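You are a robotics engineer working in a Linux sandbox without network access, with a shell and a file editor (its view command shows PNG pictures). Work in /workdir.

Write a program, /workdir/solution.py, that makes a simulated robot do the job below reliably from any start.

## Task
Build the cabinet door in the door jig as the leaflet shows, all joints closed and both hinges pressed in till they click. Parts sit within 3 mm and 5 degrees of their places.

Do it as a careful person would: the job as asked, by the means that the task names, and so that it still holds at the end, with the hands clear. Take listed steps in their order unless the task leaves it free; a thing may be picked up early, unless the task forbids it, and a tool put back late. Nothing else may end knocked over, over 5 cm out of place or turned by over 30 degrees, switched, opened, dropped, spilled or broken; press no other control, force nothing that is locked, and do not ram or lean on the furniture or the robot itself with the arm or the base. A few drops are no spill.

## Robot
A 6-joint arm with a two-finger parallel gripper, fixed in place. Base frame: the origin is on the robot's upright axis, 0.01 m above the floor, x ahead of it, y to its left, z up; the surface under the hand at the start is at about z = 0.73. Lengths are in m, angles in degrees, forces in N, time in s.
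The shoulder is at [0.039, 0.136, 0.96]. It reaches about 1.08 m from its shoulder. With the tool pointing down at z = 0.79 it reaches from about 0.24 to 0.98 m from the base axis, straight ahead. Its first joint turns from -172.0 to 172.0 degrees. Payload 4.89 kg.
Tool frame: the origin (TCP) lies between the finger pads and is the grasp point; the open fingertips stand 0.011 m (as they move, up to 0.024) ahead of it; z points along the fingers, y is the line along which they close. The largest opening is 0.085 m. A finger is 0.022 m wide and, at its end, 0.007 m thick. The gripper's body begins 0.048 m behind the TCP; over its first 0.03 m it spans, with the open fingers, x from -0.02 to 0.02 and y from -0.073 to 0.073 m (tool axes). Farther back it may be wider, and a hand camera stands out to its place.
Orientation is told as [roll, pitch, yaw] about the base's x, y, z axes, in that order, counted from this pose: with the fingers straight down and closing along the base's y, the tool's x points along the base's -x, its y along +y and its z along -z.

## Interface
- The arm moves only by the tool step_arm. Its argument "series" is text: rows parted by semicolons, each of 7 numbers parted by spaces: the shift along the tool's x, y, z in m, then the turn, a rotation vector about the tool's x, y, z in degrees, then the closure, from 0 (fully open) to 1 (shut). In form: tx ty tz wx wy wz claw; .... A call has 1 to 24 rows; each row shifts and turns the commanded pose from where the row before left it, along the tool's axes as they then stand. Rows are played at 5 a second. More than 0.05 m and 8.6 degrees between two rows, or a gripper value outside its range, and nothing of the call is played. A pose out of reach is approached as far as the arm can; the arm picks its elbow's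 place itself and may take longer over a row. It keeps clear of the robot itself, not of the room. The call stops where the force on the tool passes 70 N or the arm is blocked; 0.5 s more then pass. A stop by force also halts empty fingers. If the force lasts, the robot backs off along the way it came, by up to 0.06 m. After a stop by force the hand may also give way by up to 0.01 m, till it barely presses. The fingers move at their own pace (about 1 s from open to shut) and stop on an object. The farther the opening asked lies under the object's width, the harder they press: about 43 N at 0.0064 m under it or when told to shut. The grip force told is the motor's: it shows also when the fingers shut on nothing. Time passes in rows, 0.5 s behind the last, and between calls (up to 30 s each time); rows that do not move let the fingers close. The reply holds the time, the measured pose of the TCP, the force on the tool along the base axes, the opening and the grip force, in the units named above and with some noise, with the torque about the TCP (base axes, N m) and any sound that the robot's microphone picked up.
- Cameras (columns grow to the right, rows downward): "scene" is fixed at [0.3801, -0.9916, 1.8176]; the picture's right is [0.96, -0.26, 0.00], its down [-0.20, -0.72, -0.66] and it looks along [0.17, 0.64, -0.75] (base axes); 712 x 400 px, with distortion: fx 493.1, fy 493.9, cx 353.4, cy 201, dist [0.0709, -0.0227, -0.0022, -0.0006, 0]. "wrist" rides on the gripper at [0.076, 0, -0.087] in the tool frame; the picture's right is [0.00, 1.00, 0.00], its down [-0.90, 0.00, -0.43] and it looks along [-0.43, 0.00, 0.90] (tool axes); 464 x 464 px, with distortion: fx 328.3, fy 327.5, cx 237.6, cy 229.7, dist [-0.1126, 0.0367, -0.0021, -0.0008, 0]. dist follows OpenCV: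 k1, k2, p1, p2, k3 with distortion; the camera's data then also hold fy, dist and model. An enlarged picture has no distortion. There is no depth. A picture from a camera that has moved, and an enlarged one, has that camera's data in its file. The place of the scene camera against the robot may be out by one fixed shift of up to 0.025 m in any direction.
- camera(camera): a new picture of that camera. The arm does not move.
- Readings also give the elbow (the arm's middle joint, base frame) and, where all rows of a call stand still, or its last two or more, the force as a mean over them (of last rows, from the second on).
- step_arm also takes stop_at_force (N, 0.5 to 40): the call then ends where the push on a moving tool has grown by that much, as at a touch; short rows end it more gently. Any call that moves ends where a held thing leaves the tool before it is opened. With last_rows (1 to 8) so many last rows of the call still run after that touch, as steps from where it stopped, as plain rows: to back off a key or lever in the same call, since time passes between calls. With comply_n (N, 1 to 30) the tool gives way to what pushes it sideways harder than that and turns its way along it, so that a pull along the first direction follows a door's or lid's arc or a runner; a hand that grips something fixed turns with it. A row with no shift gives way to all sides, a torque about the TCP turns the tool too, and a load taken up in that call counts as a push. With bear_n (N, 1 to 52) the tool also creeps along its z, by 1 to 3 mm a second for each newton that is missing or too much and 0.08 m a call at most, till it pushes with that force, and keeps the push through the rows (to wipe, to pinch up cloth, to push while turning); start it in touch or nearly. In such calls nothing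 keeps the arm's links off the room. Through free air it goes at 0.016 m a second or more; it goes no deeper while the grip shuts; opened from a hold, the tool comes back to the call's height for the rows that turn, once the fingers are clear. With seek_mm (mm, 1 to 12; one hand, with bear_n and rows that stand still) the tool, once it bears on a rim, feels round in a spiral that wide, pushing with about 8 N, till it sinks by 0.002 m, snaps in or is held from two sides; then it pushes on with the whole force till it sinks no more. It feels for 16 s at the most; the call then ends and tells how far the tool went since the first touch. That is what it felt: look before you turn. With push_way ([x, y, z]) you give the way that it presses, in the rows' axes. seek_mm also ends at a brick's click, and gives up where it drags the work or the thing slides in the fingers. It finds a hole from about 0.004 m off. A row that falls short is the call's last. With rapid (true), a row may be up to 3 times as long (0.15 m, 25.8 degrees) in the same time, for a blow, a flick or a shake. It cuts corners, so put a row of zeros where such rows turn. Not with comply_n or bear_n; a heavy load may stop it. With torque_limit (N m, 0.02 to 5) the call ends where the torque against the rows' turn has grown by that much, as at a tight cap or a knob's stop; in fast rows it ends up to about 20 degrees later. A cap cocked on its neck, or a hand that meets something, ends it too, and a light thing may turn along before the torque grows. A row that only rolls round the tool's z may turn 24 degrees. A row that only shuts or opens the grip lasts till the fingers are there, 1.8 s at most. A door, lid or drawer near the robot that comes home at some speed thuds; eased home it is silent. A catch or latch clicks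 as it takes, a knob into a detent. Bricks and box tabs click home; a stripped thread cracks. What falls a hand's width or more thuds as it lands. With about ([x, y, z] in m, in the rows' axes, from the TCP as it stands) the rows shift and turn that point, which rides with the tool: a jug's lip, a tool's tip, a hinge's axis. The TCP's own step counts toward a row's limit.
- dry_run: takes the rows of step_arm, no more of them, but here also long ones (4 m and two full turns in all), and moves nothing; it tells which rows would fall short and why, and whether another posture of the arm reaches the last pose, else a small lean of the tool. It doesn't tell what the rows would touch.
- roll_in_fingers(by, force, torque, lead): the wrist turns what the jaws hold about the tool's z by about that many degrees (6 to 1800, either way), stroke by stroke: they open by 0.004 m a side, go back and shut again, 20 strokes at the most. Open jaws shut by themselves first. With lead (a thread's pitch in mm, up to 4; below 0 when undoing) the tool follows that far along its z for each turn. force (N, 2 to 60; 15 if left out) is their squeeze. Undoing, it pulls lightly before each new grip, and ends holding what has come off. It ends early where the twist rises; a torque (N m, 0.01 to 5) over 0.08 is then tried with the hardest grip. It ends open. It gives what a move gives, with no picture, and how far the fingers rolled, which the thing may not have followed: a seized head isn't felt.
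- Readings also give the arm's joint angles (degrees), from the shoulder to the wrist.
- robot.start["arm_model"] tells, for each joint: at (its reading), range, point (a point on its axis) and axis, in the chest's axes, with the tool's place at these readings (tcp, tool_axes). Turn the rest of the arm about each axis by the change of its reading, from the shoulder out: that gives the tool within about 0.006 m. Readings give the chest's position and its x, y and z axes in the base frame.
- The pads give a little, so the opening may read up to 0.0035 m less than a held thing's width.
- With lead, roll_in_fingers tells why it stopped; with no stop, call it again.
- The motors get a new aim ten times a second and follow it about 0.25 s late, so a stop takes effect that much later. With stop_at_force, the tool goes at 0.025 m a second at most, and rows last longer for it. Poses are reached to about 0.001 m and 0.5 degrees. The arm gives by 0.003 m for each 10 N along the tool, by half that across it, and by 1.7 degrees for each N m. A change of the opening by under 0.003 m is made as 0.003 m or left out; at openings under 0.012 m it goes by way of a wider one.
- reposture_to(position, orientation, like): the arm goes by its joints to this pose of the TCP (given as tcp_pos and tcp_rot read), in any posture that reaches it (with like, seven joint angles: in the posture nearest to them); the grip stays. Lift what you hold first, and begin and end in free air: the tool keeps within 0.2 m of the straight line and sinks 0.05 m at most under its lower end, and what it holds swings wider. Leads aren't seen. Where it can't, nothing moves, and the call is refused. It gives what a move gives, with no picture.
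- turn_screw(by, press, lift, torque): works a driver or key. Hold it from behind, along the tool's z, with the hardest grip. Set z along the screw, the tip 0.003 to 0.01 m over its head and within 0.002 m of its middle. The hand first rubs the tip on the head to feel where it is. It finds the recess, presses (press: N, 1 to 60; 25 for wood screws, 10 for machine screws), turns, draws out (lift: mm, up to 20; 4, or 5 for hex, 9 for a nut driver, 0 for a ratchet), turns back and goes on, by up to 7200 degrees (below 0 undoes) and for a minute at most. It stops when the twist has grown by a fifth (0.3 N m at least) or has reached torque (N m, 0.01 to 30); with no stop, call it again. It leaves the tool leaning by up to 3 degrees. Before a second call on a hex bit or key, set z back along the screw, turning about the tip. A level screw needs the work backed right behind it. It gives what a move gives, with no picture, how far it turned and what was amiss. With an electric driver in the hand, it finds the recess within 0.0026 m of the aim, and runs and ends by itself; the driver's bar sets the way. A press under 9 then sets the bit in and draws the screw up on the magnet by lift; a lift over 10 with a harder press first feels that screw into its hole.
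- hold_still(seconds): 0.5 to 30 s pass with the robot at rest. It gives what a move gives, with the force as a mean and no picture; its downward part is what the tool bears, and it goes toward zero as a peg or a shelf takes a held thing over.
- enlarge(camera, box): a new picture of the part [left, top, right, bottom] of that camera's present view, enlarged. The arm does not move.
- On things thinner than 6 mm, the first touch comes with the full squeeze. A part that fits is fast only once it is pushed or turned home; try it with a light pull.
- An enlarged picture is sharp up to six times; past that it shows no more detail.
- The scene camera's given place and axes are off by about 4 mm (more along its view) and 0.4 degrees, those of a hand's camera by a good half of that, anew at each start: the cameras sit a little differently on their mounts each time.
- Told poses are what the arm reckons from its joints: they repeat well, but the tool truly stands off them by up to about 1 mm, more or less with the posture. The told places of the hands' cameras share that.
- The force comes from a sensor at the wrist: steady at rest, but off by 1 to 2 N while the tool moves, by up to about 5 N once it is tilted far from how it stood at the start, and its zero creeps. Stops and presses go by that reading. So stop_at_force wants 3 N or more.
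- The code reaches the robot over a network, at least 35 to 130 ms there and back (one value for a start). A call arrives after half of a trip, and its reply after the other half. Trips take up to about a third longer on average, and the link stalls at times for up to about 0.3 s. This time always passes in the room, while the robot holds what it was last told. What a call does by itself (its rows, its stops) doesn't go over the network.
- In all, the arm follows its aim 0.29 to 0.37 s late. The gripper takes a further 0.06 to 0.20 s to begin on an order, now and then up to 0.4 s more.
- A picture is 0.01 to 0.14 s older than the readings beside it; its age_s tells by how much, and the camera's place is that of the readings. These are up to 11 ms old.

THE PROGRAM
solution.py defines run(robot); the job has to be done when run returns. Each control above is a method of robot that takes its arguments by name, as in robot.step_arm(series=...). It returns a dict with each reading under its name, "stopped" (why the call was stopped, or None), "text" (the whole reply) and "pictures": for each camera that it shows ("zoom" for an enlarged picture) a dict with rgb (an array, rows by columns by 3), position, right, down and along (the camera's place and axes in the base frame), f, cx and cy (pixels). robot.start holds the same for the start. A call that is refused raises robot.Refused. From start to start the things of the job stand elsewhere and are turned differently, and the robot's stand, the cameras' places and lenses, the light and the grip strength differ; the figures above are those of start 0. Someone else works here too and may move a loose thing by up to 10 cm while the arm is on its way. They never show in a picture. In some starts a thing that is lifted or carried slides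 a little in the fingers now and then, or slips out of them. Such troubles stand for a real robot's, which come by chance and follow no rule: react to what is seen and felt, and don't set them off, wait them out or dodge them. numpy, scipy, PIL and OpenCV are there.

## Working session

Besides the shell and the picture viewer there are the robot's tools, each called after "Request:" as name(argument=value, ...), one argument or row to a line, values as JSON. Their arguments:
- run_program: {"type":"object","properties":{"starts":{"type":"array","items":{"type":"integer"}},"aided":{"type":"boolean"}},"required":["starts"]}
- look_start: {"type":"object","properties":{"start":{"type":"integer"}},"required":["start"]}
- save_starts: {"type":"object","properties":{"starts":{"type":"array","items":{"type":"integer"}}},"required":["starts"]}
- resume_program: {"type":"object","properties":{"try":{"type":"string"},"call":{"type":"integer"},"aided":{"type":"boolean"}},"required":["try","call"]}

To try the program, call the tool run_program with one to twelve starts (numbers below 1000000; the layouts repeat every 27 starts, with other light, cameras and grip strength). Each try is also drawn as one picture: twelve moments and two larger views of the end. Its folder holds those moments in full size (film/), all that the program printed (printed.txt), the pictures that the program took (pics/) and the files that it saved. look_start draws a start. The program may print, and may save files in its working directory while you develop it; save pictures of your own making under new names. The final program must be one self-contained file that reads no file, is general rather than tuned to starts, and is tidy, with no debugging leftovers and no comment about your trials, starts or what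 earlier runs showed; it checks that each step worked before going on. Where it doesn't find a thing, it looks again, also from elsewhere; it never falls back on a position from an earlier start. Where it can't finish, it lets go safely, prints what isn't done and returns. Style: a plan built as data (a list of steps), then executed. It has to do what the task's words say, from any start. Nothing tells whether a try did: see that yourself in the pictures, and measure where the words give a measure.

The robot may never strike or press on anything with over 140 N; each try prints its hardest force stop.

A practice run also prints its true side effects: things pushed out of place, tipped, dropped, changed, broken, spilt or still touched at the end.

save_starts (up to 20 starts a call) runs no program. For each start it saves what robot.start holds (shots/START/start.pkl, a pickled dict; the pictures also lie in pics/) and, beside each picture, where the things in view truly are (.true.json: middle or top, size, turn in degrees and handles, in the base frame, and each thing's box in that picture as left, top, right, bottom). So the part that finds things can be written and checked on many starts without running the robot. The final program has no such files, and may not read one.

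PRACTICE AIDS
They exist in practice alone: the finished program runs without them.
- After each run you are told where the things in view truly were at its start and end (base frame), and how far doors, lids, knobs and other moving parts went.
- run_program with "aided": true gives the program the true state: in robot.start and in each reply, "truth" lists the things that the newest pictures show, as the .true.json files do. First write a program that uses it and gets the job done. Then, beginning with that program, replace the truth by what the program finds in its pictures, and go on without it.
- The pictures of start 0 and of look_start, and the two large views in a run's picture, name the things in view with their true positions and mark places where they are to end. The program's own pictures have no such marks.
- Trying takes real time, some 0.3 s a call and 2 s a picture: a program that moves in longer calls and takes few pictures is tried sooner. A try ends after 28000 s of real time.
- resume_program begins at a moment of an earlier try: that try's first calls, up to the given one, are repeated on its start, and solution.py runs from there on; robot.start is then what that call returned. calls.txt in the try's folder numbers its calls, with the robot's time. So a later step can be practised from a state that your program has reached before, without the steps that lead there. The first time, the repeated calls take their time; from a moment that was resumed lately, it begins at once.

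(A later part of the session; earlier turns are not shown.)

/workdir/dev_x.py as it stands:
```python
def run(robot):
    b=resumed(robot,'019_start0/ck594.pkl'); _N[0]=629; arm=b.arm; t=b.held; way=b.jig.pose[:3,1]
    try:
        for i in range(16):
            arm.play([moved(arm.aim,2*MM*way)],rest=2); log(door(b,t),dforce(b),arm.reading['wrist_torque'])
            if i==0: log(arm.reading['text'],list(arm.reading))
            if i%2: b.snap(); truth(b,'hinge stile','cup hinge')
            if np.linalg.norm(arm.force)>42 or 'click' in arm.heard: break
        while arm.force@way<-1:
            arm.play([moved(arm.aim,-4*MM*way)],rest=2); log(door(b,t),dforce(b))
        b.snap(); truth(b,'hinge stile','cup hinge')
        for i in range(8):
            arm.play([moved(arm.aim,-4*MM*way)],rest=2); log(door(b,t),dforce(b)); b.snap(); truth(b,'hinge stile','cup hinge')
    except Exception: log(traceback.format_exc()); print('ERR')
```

```bash
cd /workdir && ls -la . src t && cat build.sh && wc -l src/*.py
```

```text
.:
total 152
drwxr-xr-x  8 agent agent  4096 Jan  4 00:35 .
drwxr-xr-x 22 root  root   4096 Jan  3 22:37 ..
-rwxr-xr-x  1 agent agent   324 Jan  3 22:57 build.sh
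-rw-r--r--  1 agent agent   748 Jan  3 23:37 dev_common.py
-rw-r--r--  1 agent agent   375 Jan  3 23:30 dev_survey.py
-rw-r--r--  1 agent agent   214 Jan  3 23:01 dev_sweep.py
-rw-r--r--  1 agent agent  4386 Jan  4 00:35 dev_tools.py
-rw-r--r--  1 agent agent   850 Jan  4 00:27 dev_x.py
-rw-r--r--  1 agent agent  2061 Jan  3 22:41 ex_base.py
-rw-r--r--  1 agent agent     0 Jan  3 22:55 log.txt
-rw-r--r--  1 agent agent   515 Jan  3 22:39 mont.py
drwxr-xr-x  2 agent agent  4096 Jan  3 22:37 pics
drwxr-xr-x 37 agent agent  4096 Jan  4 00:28 runs
drwxr-xr-x 14 agent agent  4096 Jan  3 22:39 shots
-rw-r--r--  1 agent agent 79801 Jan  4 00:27 solution.py
drwxr-xr-x  2 agent agent  4096 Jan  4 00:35 src
drwxr-xr-x  3 agent agent  4096 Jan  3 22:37 start0
drwxr-xr-x  2 agent agent  4096 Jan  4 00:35 t

src:
total 120
drwxr-xr-x 2 agent agent  4096 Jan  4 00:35 .
drwxr-xr-x 8 agent agent  4096 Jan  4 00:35 ..
-rw-r--r-- 1 agent agent  2664 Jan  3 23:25 a_math.py
-rw-r--r-- 1 agent agent  6172 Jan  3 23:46 b_shapes.py
-rw-r--r-- 1 agent agent  6990 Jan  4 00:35 c_parts.py
-rw-r--r-- 1 agent agent  8263 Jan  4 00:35 d_arm.py
-rw-r--r-- 1 agent agent 11769 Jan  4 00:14 e_eye.py
-rw-r--r-- 1 agent agent  6934 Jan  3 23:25 f_find.py
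-rw-r--r-- 1 agent agent  5542 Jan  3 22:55 g_room.py
-rw-r--r-- 1 agent agent 15070 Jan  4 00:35 h_bench.py
-rw-r--r-- 1 agent agent  2852 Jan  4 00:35 i_grips.py
-rw-r--r-- 1 agent agent 11054 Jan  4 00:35 j_hands.py
-rw-r--r-- 1 agent agent 12714 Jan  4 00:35 k_build.py
-rw-r--r-- 1 agent agent   999 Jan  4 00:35 l_plan.py

t:
total 6724
drwxr-xr-x 2 agent agent    4096 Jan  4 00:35 .
drwxr-xr-x 8 agent agent    4096 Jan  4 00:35 ..
-rw-r--r-- 1 agent agent  817784 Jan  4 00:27 a.png
-rw-r--r-- 1 agent agent  922815 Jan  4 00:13 b.png
-rw-r--r-- 1 agent agent 3105503 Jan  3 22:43 c.png
-rw-r--r-- 1 agent agent    1026 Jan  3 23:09 col.py
-rw-r--r-- 1 agent agent     771 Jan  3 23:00 cups.py
-rw-r--r-- 1 agent agent    5294 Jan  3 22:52 dims.py
-rw-r--r-- 1 agent agent    1159 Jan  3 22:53 f1.py
-rw-r--r-- 1 agent agent    1120 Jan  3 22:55 f2.py
-rw-r--r-- 1 agent agent    4009 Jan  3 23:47 f3.out
-rw-r--r-- 1 agent agent    1198 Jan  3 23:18 f3.py
-rw-r--r-- 1 agent agent     961 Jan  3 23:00 foc.py
-rw-r--r-- 1 agent agent    2241 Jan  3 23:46 lib.py
-rw-r--r-- 1 agent agent    2509 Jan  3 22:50 m1.py
-rw-r--r-- 1 agent agent    1607 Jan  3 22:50 m2.py
-rw-r--r-- 1 agent agent    1393 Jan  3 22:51 m3.py
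-rw-r--r-- 1 agent agent  338780 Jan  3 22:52 o0.png
-rw-r--r-- 1 agent agent    1019 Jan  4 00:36 o1
-rw-r--r-- 1 agent agent  334957 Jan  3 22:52 o1.png
-rw-r--r-- 1 agent agent    1996 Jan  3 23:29 o1.txt
-rw-r--r-- 1 agent agent    1495 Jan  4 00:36 o2
-rw-r--r-- 1 agent agent  288253 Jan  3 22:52 o2.png
-rw-r--r-- 1 agent agent    2009 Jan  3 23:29 o2.txt
-rw-r--r-- 1 agent agent  313955 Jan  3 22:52 o3.png
-rw-r--r-- 1 agent agent  292035 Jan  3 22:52 o4.png
-rw-r--r-- 1 agent agent  269598 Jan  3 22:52 o5.png
-rw-r--r-- 1 agent agent    1144 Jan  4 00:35 p1.py
-rw-r--r-- 1 agent agent    5188 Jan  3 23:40 state0.pkl
-rw-r--r-- 1 agent agent    5188 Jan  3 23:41 state1.pkl
-rw-r--r-- 1 agent agent    5188 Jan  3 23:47 state10.pkl
-rw-r--r-- 1 agent agent    5188 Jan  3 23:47 state11.pkl
-rw-r--r-- 1 agent agent    5188 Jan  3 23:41 state2.pkl
-rw-r--r-- 1 agent agent    5188 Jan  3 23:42 state3.pkl
-rw-r--r-- 1 agent agent    5188 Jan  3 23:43 state4.pkl
-rw-r--r-- 1 agent agent    5188 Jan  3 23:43 state5.pkl
-rw-r--r-- 1 agent agent    5188 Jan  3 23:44 state6.pkl
-rw-r--r-- 1 agent agent    5188 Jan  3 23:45 state7.pkl
-rw-r--r-- 1 agent agent    5188 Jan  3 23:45 state8.pkl
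-rw-r--r-- 1 agent agent    5188 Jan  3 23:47 state9.pkl
-rw-r--r-- 1 agent agent     678 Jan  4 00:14 x.py
#!/bin/bash
# usage: build.sh            -> final program
#        build.sh dev_x.py   -> sources + dev tools + that run file
cd /workdir
if [ -z "$1" ]; then cat src/*.py > solution.py; else cat src/*.py dev_tools.py "$@" > solution.py; fi
python3 -c "import ast;ast.parse(open('solution.py').read())" && wc -l solution.py
  101 src/a_math.py
  124 src/b_shapes.py
  138 src/c_parts.py
  181 src/d_arm.py
  216 src/e_eye.py
  111 src/f_find.py
  114 src/g_room.py
  277 src/h_bench.py
   54 src/i_grips.py
  215 src/j_hands.py
  264 src/k_build.py
   31 src/l_plan.py
 1826 total
```

```bash
cd /workdir && cat src/a_math.py src/b_shapes.py src/c_parts.py src/d_arm.py
```

```text
"""Builds the cabinet door of the leaflet upright in the door jig.

Things are found by fitting their edges to pictures of the hand camera. The door's frame has its
origin on the jig's floor, X along the jig (to the right as seen from the hinge side), Y away from
the hinge side and Z up; each part's own frame lies as it does in the finished door.
"""
import functools
import itertools
from collections import namedtuple

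import cv2
import numpy as np
from scipy.spatial import ConvexHull
from scipy.spatial.transform import Rotation

MM = 0.001
X, Y, Z = np.eye(3)


class Setback(Exception):
    """A step did not work out, but it may be tried again."""


class GiveUp(Exception):
    """The job cannot be finished."""


# ---------------------------------------------------------------- poses

def pose(rotation=None, place=(0, 0, 0)):
    T = np.eye(4)
    if rotation is not None:
        T[:3, :3] = rotation
    T[:3, 3] = place
    return T


def shift(x=0.0, y=0.0, z=0.0):
    return pose(place=(x, y, z))


def turn(axis, degrees):
    return pose(cv2.Rodrigues(np.radians(degrees) * np.asarray(axis, float))[0])


def twist(six):
    """The pose for a shift and a rotation vector (radians)."""
    return pose(cv2.Rodrigues(np.array(six[3:], float))[0], six[:3])


def untwist(T):
    return np.r_[T[:3, 3], Rotation.from_matrix(T[:3, :3]).as_rotvec()]


def inv(T):
    return pose(T[:3, :3].T, -T[:3, :3].T @ T[:3, 3])


def apply(T, points):
    return np.asarray(points) @ T[:3, :3].T + T[:3, 3]


def moved(T, vector):
    """T shifted by a vector of the outer frame."""
    return pose(T[:3, :3], T[:3, 3] + vector)


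def apart(A, B):
    """Distance (m) and angle (degrees) between two poses."""
    cosine = (np.trace(A[:3, :3].T @ B[:3, :3]) - 1) / 2
    return np.linalg.norm(A[:3, 3] - B[:3, 3]), np.degrees(np.arccos(np.clip(cosine, -1, 1)))


def between(A, B, share):
    return A @ twist(share * untwist(inv(A) @ B))


def line(A, B, step, step_degrees=7.0):
    """Poses from A (left out) to B, at most a step apart."""
    distance, angle = apart(A, B)
    count = max(1, int(np.ceil(max(distance / step, angle / step_degrees) - 1e-6)))
    return [between(A, B, (i + 1) / count) for i in range(count)]


def unit(vector):
    return vector / np.linalg.norm(vector, axis=-1, keepdims=True)


def evenly(items, count):
    return items[np.linspace(0, len(items) - 1, count).astype(int)]


def heading(vector):
    return np.degrees(np.arctan2(vector[1], vector[0]))


def tool_down(yaw=0.0, pitch=0.0):
    """The tool pointing down, pitched toward its camera's side and then yawed."""
    return turn(Z, yaw) @ turn(Y, pitch + 180)


# ---------------------------------------------------------------- shapes

class Solid:
    """A convex piece, given by its corners in mm."""

    def __init__(self, corners):
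        self.corners = np.asarray(corners, float) * MM
        self.hull = ConvexHull(self.corners)
        self.planes = np.unique(self.hull.equations.round(7), axis=0)
        low, high = self.corners.min(0), self.corners.max(0)
        self.middle, self.half = (low + high) / 2, (high - low) / 2

    def edges(self):
        """(end, end, normal, normal) of each edge."""
        hull = self.hull
        for i, neighbours in enumerate(hull.neighbors):
            for k, j in enumerate(neighbours):
                n1, n2 = hull.equations[i, :3], hull.equations[j, :3]
                if i < j and n1 @ n2 < 0.9999:
                    a, b = self.corners[np.delete(hull.simplices[i], k)]
                    yield a, b, n1, n2

    def holds(self, points):
        return (points @ self.planes[:, :3].T + self.planes[:, 3]).max(1) < 1e-6


def block(x, y, z):
    """A box over three ranges in mm; a single number is a width about zero."""
    spans = [(-s / 2, s / 2) if np.isscalar(s) else s for s in (x, y, z)]
    return Solid(list(itertools.product(*spans)))


def layers(*rectangles):
    """A solid through rectangles, each (x range, y range, z) as for block."""
    corners = []
    for x, y, z in rectangles:
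        spans = [(-s / 2, s / 2) if np.isscalar(s) else s for s in (x, y)]
        corners += itertools.product(*spans, [z])
    return Solid(corners)


def ring(x, y, z, diameter, sides=24):
    """Points of a circle about an axis along Y."""
    angles = np.arange(sides) * 2 * np.pi / sides
    return [(x + diameter / 2 * np.cos(a), y, z + diameter / 2 * np.sin(a)) for a in angles]


class Shape:
    """A rigid thing made of solids, with outlines (polygon, normal) drawn on its faces.

    It keeps points along all edges, each with the edge's direction and the normals of its two faces,
    and points spread over its skin. Twins are the half turns that leave it looking the same.
    """

    def __init__(self, name, colour, solids, outlines=(), twins=(), spacing=4.0):
        self.name, self.colour, self.solids = name, colour, solids
        self.twins = [np.eye(4)] + [turn(axis, 180) for axis in twins]
        self.corners = np.vstack([s.corners for s in solids])
        self.middle = (self.corners.min(0) + self.corners.max(0)) / 2
        self.radius = np.linalg.norm(self.corners - self.middle, axis=1).max()
        self.planes = np.vstack([s.planes for s in solids])
        self.first_planes = np.cumsum([0] + [len(s.planes) for s in solids[:-1]])
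        edges, skin = [], []
        for solid in solids:
            others = [s for s in solids if s is not solid]
            edges.append(self._edge_points(solid, others, spacing))
            skin.append(self._skin_points(solid, others, 2 * spacing))
        for polygon, normal in outlines:
            ends = np.asarray(polygon, float) * MM
            edges += [self._along(a, b, np.r_[normal, normal, np.zeros(6)], spacing)
                      for a, b in zip(ends, np.roll(ends, 1, 0))]
        self.points, self.tangents, *rest = np.hsplit(np.vstack(edges), 6)
        self.normals, self.across = np.array(rest[:2]), np.array(rest[2:])
        bend = (self.normals[0] * self.normals[1]).sum(1)
        self.sharp = (bend > 0.99999) | (bend < 0.9)
        self.lengthwise = np.abs(self.tangents[:, np.ptp(self.corners, axis=0).argmax()]) > 0.9
        self.skin, self.skin_normals = np.hsplit(np.vstack(skin), 2)

    def hides(self, eye, points):
        """Which points lie behind the shape, as seen from the eye."""
        at_eye = self.planes[:, :3] @ eye + self.planes[:, 3] + 0.15 * MM
        rate = (points - eye) @ self.planes[:, :3].T + 1e-12
        crossing = -at_eye / rate
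        enter = np.maximum.reduceat(np.where(rate < 0, crossing, 0), self.first_planes, axis=1)
        leave = np.minimum.reduceat(np.where(rate > 0, crossing, 1), self.first_planes, axis=1)
        return (np.maximum(enter, 0) < np.minimum(leave, 1)).any(1)

    @staticmethod
    def _along(a, b, extra, spacing):
        length = np.linalg.norm(b - a) / MM
        count = max(1, round(length / spacing), min(4, int(length - spacing + 2.6)))
        points = a + np.outer((np.arange(count) + 0.5) / count, b - a)
        return np.c_[points, np.tile(np.r_[unit(b - a), extra], (count, 1))]

    def _edge_points(self, solid, others, spacing):
        """The solid's edge points, less seams against others, each with the ways across its two faces."""
        rows = np.vstack([self._along(a, b, np.r_[n1, n2], spacing) for a, b, n1, n2 in solid.edges()])
        points, _, n1, n2 = np.hsplit(rows, 4)
        keep = np.ones(len(rows), bool)
        for own, other in ((n1, n2), (n2, n1)):
            inward = unit((own * other).sum(1, keepdims=True) * own - other)
            for neighbour in others:
                keep &= ~neighbour.holds(points - 0.2 * MM * inward - 0.02 * MM * own)
                keep &= ~neighbour.holds(points + 0.2 * MM * inward + 0.02 * MM * own)
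            room = -(points @ solid.planes[:, :3].T + solid.planes[:, 3])
            rate = inward @ solid.planes[:, :3].T
            width = np.where(rate > 1e-4, room / np.maximum(rate, 1e-4), 1).min(1, keepdims=True)
            rows = np.c_[rows, inward * width]
        return rows[keep]

    @staticmethod
    def _skin_points(solid, others, spacing):
        triangles = solid.corners[solid.hull.simplices]
        areas = np.linalg.norm(np.cross(triangles[:, 1] - triangles[:, 0], triangles[:, 2] - triangles[:, 0]), axis=1) / 2
        dice = np.random.default_rng(0)
        chosen = dice.choice(len(areas), int(areas.sum() / (spacing * MM) ** 2) + 1, p=areas / areas.sum())
        points = (dice.dirichlet([1.5] * 3, len(chosen))[..., None] * triangles[chosen]).sum(1)
        normals = solid.hull.equations[chosen, :3]
        keep = np.ones(len(points), bool)
        for neighbour in others:
            keep &= ~neighbour.holds(points + 0.1 * MM * normals)
        return np.c_[points, normals][keep]


# ---------------------------------------------------------------- the kit (mm)

PALE, YELLOW, GREEN, GREY = range(4)


def rectangle(x, y, z):
    return [(x[0], y[0], z), (x[1], y[0], z), (x[1], y[1], z), (x[0], y[1], z)]


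def jig_shape():
    solids = [block(440, 90, (-12, 0))]
    for end in (1, -1):
        foot, top = end * np.array([195.8, 213.8]), end * np.array([198.8, 210.8])
        solids.append(layers((foot, 55.8, 0), (foot, 55.8, 25), (top, 55.8, 28)))
        for side in (1, -1):
            run, foot, top = (end * 85, end * 195), side * np.array([9.9, 27.9]), side * np.array([12.9, 24.9])
            solids.append(layers((run, foot, 0), (run, foot, 25), (run, top, 28)))
    return Shape("door jig", YELLOW, solids, [(LABEL, Z)], spacing=6)


def stile_shape(name, groove_side, cups=()):
    """Two walls and, between them, the back, the groove's floor from mortise to mortise and the ends."""
    core = [(390, (-25, 1))] + [(np.multiply(x, end), z) for end in (1, -1)
                                for x, z in (((11.5, 153.5), (1, 16)), ((186.5, 195), (1, 25)))]
    solids = [block(390, (3.55, 9.5), 50), block(390, (-9.5, -3.55), 50)]
    solids += [block(x, 7.1, np.multiply(z, groove_side)) for x, z in core]
    outlines = []
    for x in cups:
        outlines += [(ring(x, -9.5, 2.5, 35.4), -Y)] + [(ring(x + d, -9.5, -3.5, 8.8, 10), -Y) for d in (-24, 24)]
    return Shape(name, PALE, solids, outlines, [] if cups else [Z])


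def rail_shape(name, width, grooves):
    tenon = width - 18
    core = (-width / 2 if grooves == 1 else -tenon / 2, tenon / 2)
    solids = [block(width, (3.55, 9.5), 144), block(width, (-9.5, -3.55), 144), block(core, 19, 144),
              layers((tenon - 3, 3.6, -94), (tenon, 6.35, -91.5), (tenon, 6.35, 91.5), (tenon - 3, 3.6, 94))]
    return Shape(name, PALE, solids, twins=[X] if grooves == 1 else [X, Y, Z], spacing=3.5)


def hinge_shape():
    rim = ((12.9, 18.7), (29.6, 3), (30.9, 0.5), (30.9, -11), (29.9, -13), (27.9, -14))
    flange = [(side * x, y, z) for side in (1, -1) for y in (-1.7, 0) for x, z in rim]
    arm = [(side * x, y, z) for side in (1, -1) for y in (-62.6, -11.7)
           for x, z in ((7.5, 1.5), (8.75, 2.7), (8.75, 14.2), (7.5, 15.4))]
    cup = ring(0, 0, 0, 34.6) + ring(0, 8.8, 0, 34.6) + ring(0, 11.3, 0, 30.6)
    dowels = [ring(x, 0, -6, 7.6, 15) + ring(x, 8, -6, 7.6, 15) + ring(x, 10, -6, 5.2, 15) for x in (-24, 24)]
    solids = [Solid(corners) for corners in (arm, flange, cup, *dowels)] + [block(12.5, (-12.5, -1.7), (0.2, 11.2))]
    return Shape("cup hinge", GREY, solids, spacing=2.5)


CUPS = (-105, 105)
LABEL = rectangle((-65, 65), (-42, -26), 0)
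JIG = jig_shape()
PLAIN_STILE = stile_shape("plain stile", 1)
HINGE_STILE = stile_shape("hinge stile", -1, cups=CUPS)
END_RAIL = rail_shape("end rail", 50, grooves=1)
CENTER_RAIL = rail_shape("center rail", 40, grooves=2)
SLAT = Shape("slat", GREEN, [layers((136, 3, -19.75), (139, 6, -17.25), (139, 6, 17.25), (136, 3, 19.75))],
             twins=[X, Y, Z], spacing=3.5)
HINGE = hinge_shape()
RAIL_BLOCK = Shape("rail block", YELLOW, [block(90, 220, 32)], twins=[Z], spacing=6)
SLAT_BLOCK = Shape("slat block", YELLOW, [block(90, 300, 22)], twins=[Z], spacing=6)
RACK_SLOTS = [shift(0, (36 * i - 126) * MM, 18.75 * MM) for i in range(8)]
SLAT_ROW = Shape("row of slats", GREEN, [Solid(apply(slot, SLAT.corners) / MM) for slot in RACK_SLOTS],
                 twins=[Z], spacing=6)
LEAFLET = Shape("leaflet", GREY, [block(420, 326, 3)], spacing=12)


def laid(shape, rotation, lift=0.0):
    """The pose with this rotation in which the shape's lowest point is at the height lift."""
    return shift(z=lift - apply(rotation, shape.corners)[:, 2].min()) @ rotation


def on_face(normal):
    """A rotation that turns this outward normal down."""
    return pose(Rotation.align_vectors([-Z], [normal])[0].as_matrix())


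@functools.lru_cache(maxsize=None)
def resting_poses(shape):
    """The ways in which the shape can lie on a level top."""
    if shape is LEAFLET:
        return [laid(shape, turn(X, 54))]
    if shape is SLAT_ROW:
        return resting_poses(SLAT_BLOCK)
    if shape is HINGE:
        planes = ConvexHull(shape.corners).equations[:, :3]
        rough = [(0, -0.28, -0.96), Y, (0, -0.05, 1), (0.68, -0.1, 0.72), (-0.68, -0.1, 0.72)]
        faces = [planes[(planes @ normal).argmax()] for normal in rough]
    else:
        faces = {END_RAIL: [Y, X, -X], CENTER_RAIL: [Y, X], SLAT: [-Z, Y], PLAIN_STILE: [-Z, Y, Z],
                 HINGE_STILE: [Y, -Y, -Z, Z]}.get(shape, [-Z])
    return [laid(shape, on_face(normal)) for normal in faces]


@functools.lru_cache(maxsize=None)
def lying_poses(shape):
    """The resting poses, and for small parts also those leaning or lying on other things."""
    poses = list(resting_poses(shape))
    if shape in (END_RAIL, CENTER_RAIL, SLAT):
        flat = on_face(Y)
        long, across = (X, Z) if shape is SLAT else (Z, X)
        poses += [laid(shape, flat, lift * MM) for lift in (12, 19, 30)]
        poses += [laid(shape, flat @ turn(across, angle)) for angle in (5, 10, 16, 23)]
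        poses += [laid(shape, flat @ turn(across, angle), 12 * MM) for angle in (7, 15)]
        poses += [laid(shape, flat @ turn(long, angle)) for angle in (18, 36, 60)]
    if shape in (END_RAIL, CENTER_RAIL, SLAT, HINGE):
        poses += [shift(z=11 * MM) @ T for T in resting_poses(shape)]
    return poses


KIT = {JIG: 1, PLAIN_STILE: 1, HINGE_STILE: 1, END_RAIL: 2, CENTER_RAIL: 1, HINGE: 2,
       SLAT: 8, SLAT_BLOCK: 1, RAIL_BLOCK: 1, LEAFLET: 1}

# A part goes into its seat along a way, over a stroke (mm) from its first touch at the joints (mm, by the
# seats that receive it). The hand may let go of it where no more than the coast (mm) is left.
Seat = namedtuple("Seat", "name shape pose way stroke coast joints")


def seats():
    yield Seat("jig", JIG, np.eye(4), -Z, 0, 0, {})
    yield Seat("plain stile", PLAIN_STILE, shift(z=0.025), -Z, 28, 0, {"jig": (0, 0, 28)})
    for name, shape, x in (("center rail", CENTER_RAIL, 0), ("left rail", END_RAIL, -170), ("right rail", END_RAIL, 170)):
        yield Seat(name, shape, shift(x * MM, 0, 0.122) @ turn(Z, 180 * (x > 0)), -Z, 22, 0, {"plain stile": (x, 0, 50)})
    for bay, side in (("left", -1), ("right", 1)):
        joints = {f"{bay} rail": (side * 152, 0, 216), "center rail": (side * 13, 0, 216)}
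        for i, foot in enumerate(41 + 39.5 * np.arange(4)):
            yield Seat(f"{bay} slat {i + 1}", SLAT, shift(side * 0.0825, 0, (foot + 19.75) * MM), -Z, 216 - foot, 182 - foot, joints)
    tenons = {"left rail": (-170, 0, 216), "center rail": (0, 0, 216), "right rail": (170, 0, 216)}
    yield Seat("hinge stile", HINGE_STILE, shift(z=0.219), -Z, 22, 17, tenons)
    for name, x in zip(("left hinge", "right hinge"), CUPS):
        yield Seat(name, HINGE, shift(x * MM, -0.0095, 0.2215), Y, 11.3, 0, {"hinge stile": (x, -9.5, 221.5)})


SEATS = {seat.name: seat for seat in seats()}


# ---------------------------------------------------------------- the arm

OPEN = 0.0851
CAMERA = shift(0.0754, 0.0003, -0.0862) @ turn(Y, -25.5) @ turn(Z, 90)


def finger_reach(gap):
    """How far the fingertips stand ahead of the TCP at this opening."""
    return min(0.0243, np.sqrt(0.0571 ** 2 - (gap / 2 - 0.005) ** 2) - 0.032)


@functools.lru_cache(maxsize=None)
def hand_solids(gap_mm):
    """The hand in the tool frame: two pads, then the rest of the fingers, the body and the camera."""
    half, tip = gap_mm / 2, finger_reach(gap_mm * MM) / MM
    finger = [(22, (half, half + 7.5), (tip - 37.5, tip)),
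              (15, (half + 7, half + 13.5), (tip - 41, tip - 6)),
              (28, (half + 1, half + 18), (tip - 58, tip - 38)),
              (28, (half + 15, half + 32), (tip - 62, tip - 44)),
              (39, (half * 0.5, half * 0.55 + 51), (tip - 80, tip - 56))]
    solids = [block(x, np.sort(np.multiply(y, side)), z) for x, y, z in finger for side in (1, -1)]
    return solids + [block(39, 130 + gap_mm * 0.2, (-95, -48)), block(75, 75, (-196, -99)),
                     block((-53, -30), 36, (-123, -83)), block((38, 72), 10, (-127, -102)),
                     block((66, 98), 25, (-115, -82))]


class Kinematics:
    """Joint angles (degrees) against tool poses, elbow up and wrist not flipped."""

    def __init__(self, start):
        model = start["arm_model"]
        point, axis = np.array(model["point"]), np.array(model["axis"])
        sideways = axis[1]

        def length(a, b):
            return np.linalg.norm(np.cross(point[b] - point[a], sideways))

        self.shoulder = point[0] + start["chest position"]
        self.upper, self.fore = length(1, 3), length(3, 4)
        self.wrist = (point[5] - point[6]) @ axis[5]
        self.offset = (point[6] - point[0]) @ sideways
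        self.hand = (model["tcp"] - point[5]) @ axis[6]
        self.low, self.high = np.delete(np.array(model["range"]), 2, 0).T + [[4], [-4]]
        self.low[2], self.high[2] = 14, 150
        self.low[3] = 15
        self.low[4], self.high[4] = 22, 158

    def angles(self, T, slack=0):
        """The joint angles for a tool pose, or None where it is out of easy reach."""
        w = T[:3, 3] - self.hand * T[:3, 2] - self.shoulder
        span = np.hypot(w[0], w[1])
        if span < 0.22:
            return None
        base = heading(w) - np.degrees(np.arcsin(self.offset / span))
        M = turn(Z, -base)[:3, :3] @ T[:3, :3] * [-1, 1, -1]
        lean, swing, roll = np.arctan2(M[0, 2], M[2, 2]), -np.arcsin(np.clip(M[1, 2], -1, 1)), np.arctan2(M[1, 0], M[1, 1])
        out = np.sqrt(span ** 2 - self.offset ** 2) - self.wrist * np.cos(lean)
        up = w[2] + self.wrist * np.sin(lean)
        cosine = (out ** 2 + up ** 2 - self.upper ** 2 - self.fore ** 2) / (2 * self.upper * self.fore)
        if abs(cosine) > 1:
            return None
        elbow = np.arccos(cosine)
        lift = np.arctan2(out, up) - np.arctan2(self.fore * np.sin(elbow), self.upper + self.fore * cosine)
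        q = np.r_[base, np.degrees([lift, elbow, lift + elbow - lean, np.pi / 2 - swing, -roll])]
        return q if np.all(q >= self.low - slack) and np.all(q <= self.high + slack) else None

    def frames(self, q):
        """The frames of the shoulder, the elbow, the first and the last wrist joint, and the tool."""
        shoulder = moved(turn(Z, q[0]) @ turn(Y, q[1]), self.shoulder)
        elbow = shoulder @ shift(z=self.upper) @ turn(Y, q[2])
        first = elbow @ shift(z=self.fore) @ turn(Y, -q[3])
        last = first @ shift(self.wrist, self.offset) @ turn(X, 90 - q[4])
        return shoulder, elbow, first, last, last @ shift(z=-self.hand) @ tool_down(-q[5])

    def tool(self, q):
        return self.frames(q)[-1]

    def balls(self, q):
        """Middles and radii of balls that cover the arm's links."""
        _, elbow, first, last, _ = self.frames(q)
        middles = [apply(elbow, [(0, y, 0) for y in (0, 0.07, 0.14)]),
                   apply(elbow, [(0, 0.007, z) for z in np.linspace(0.06, self.fore, 8)]),
                   apply(first, [(0, -0.015, 0), (0, 0.07, 0), (-0.015, self.offset, 0), (0.05, self.offset, 0)]),
                   apply(last, [(0, 0, 0.015), (0, 0, -0.04)])]
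        return np.vstack(middles), np.r_[[0.07] * 3, [0.052] * 14]


class Arm:
    """Plays tool poses as rows and keeps track of the commanded pose."""

    def __init__(self, robot):
        self.robot = robot
        self.kinematics = Kinematics(robot.start)
        self.reading = robot.start
        self.aim = self.at
        self.opening = self.gap
        self.heard = ""

    @property
    def at(self):
        rotation = Rotation.from_euler("xyz", self.reading["tcp_rot"], degrees=True).as_matrix()
        return pose(rotation * [-1, 1, -1], self.reading["tcp_pos"])

    @property
    def gap(self):
        return self.reading["finger_gap"]

    @property
    def force(self):
        return np.array(self.reading["ft_force"])

    @property
    def torque(self):
        return np.array(self.reading["wrist_torque"])

    @property
    def angles(self):
        return np.delete(self.reading["joint angles"], 2)

    def play(self, poses, rest=0, **options):
        """Go through the poses, one a row, then rest for some rows. True if nothing stopped the arm."""
        poses = list(poses) + [poses[-1]] * rest
        closure = np.clip(1 - self.opening / OPEN, 0, 1)
        for first in range(0, len(poses), 24):
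            rows, way = [], [self.aim]
            for T in poses[first:first + 24]:
                step = untwist(inv(way[-1]) @ T)
                move, spin = step[:3].round(4), np.degrees(step[3:]).round(1)
                rows.append(" ".join(f"{v:.4f}" for v in (*move, *spin, closure)))
                way.append(way[-1] @ twist(np.r_[move, np.radians(spin)]))
            self.reading = self.robot.step_arm(series="; ".join(rows), **options)
            self.heard += self.reading["text"]
            self.aim = way[-1]
            halted = bool(self.reading["stopped"]) or "out of reach" in self.reading["text"]
            if halted:
                self.aim = self._nearest(way)
            distance, angle = apart(self.aim, self.at)
            slack = np.linalg.norm(self.force) / 10 + (0 if rest > 1 and first + 24 >= len(poses) else 0.5)
            if distance > (0.9 + 4 * slack) * MM or angle > 0.6 + 1.5 * slack:
                self.aim = self.at
            if halted:
                return False
        return True

    def _nearest(self, way):
        here = self.at
        fine = [way[0]] + [T for a, b in zip(way, way[1:]) for T in line(a, b, 0.3 * MM, 0.2)]
        return min(fine, key=lambda T: np.dot(apart(T, here), (1, MM)))

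    def go(self, T, step=0.04, rest=0, **options):
        return self.play(line(self.aim, T, step), rest, **options)

    def feed(self, way, legs, force):
        """Go along a way by legs of (length, step) in mm. False if the push grew by the force before the end."""
        counts = [(length, round(length / step)) for length, step in legs]
        gone = np.cumsum([length / count for length, count in counts for _ in range(count)])
        return self.play([moved(self.aim, way * length * MM) for length in gone], stop_at_force=force)

    def wait(self, rows=2):
        self.play([self.aim] * rows)

    def set_opening(self, gap):
        self.opening = gap
        self.wait(2)

    def settle(self, T, points, way, tolerance):
        """Bring these points of the tool frame where pose T puts them, most exactly across a way.

        The arm drops very small changes of its aim, so each try comes in from a step aside on all axes.
        """
        correction = np.zeros(6)
        for attempt in range(7):
            aim = T @ twist(correction)
            aside = moved(pose(turn(np.ones(3), 1.2)[:3, :3] @ aim[:3, :3], aim[:3, 3]), np.array([-2.5, 2.5, 3]) * MM)
            self.play(line(self.aim, aside, 0.02) + [aside, aim], rest=3)
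            miss = np.linalg.norm((apply(self.at, points) - apply(T, points)) * (1 - 0.7 * np.abs(way)), axis=1).max()
            if miss < tolerance * (1 + attempt / 5):
                return
            correction += 0.5 * untwist(inv(self.at) @ T)
```

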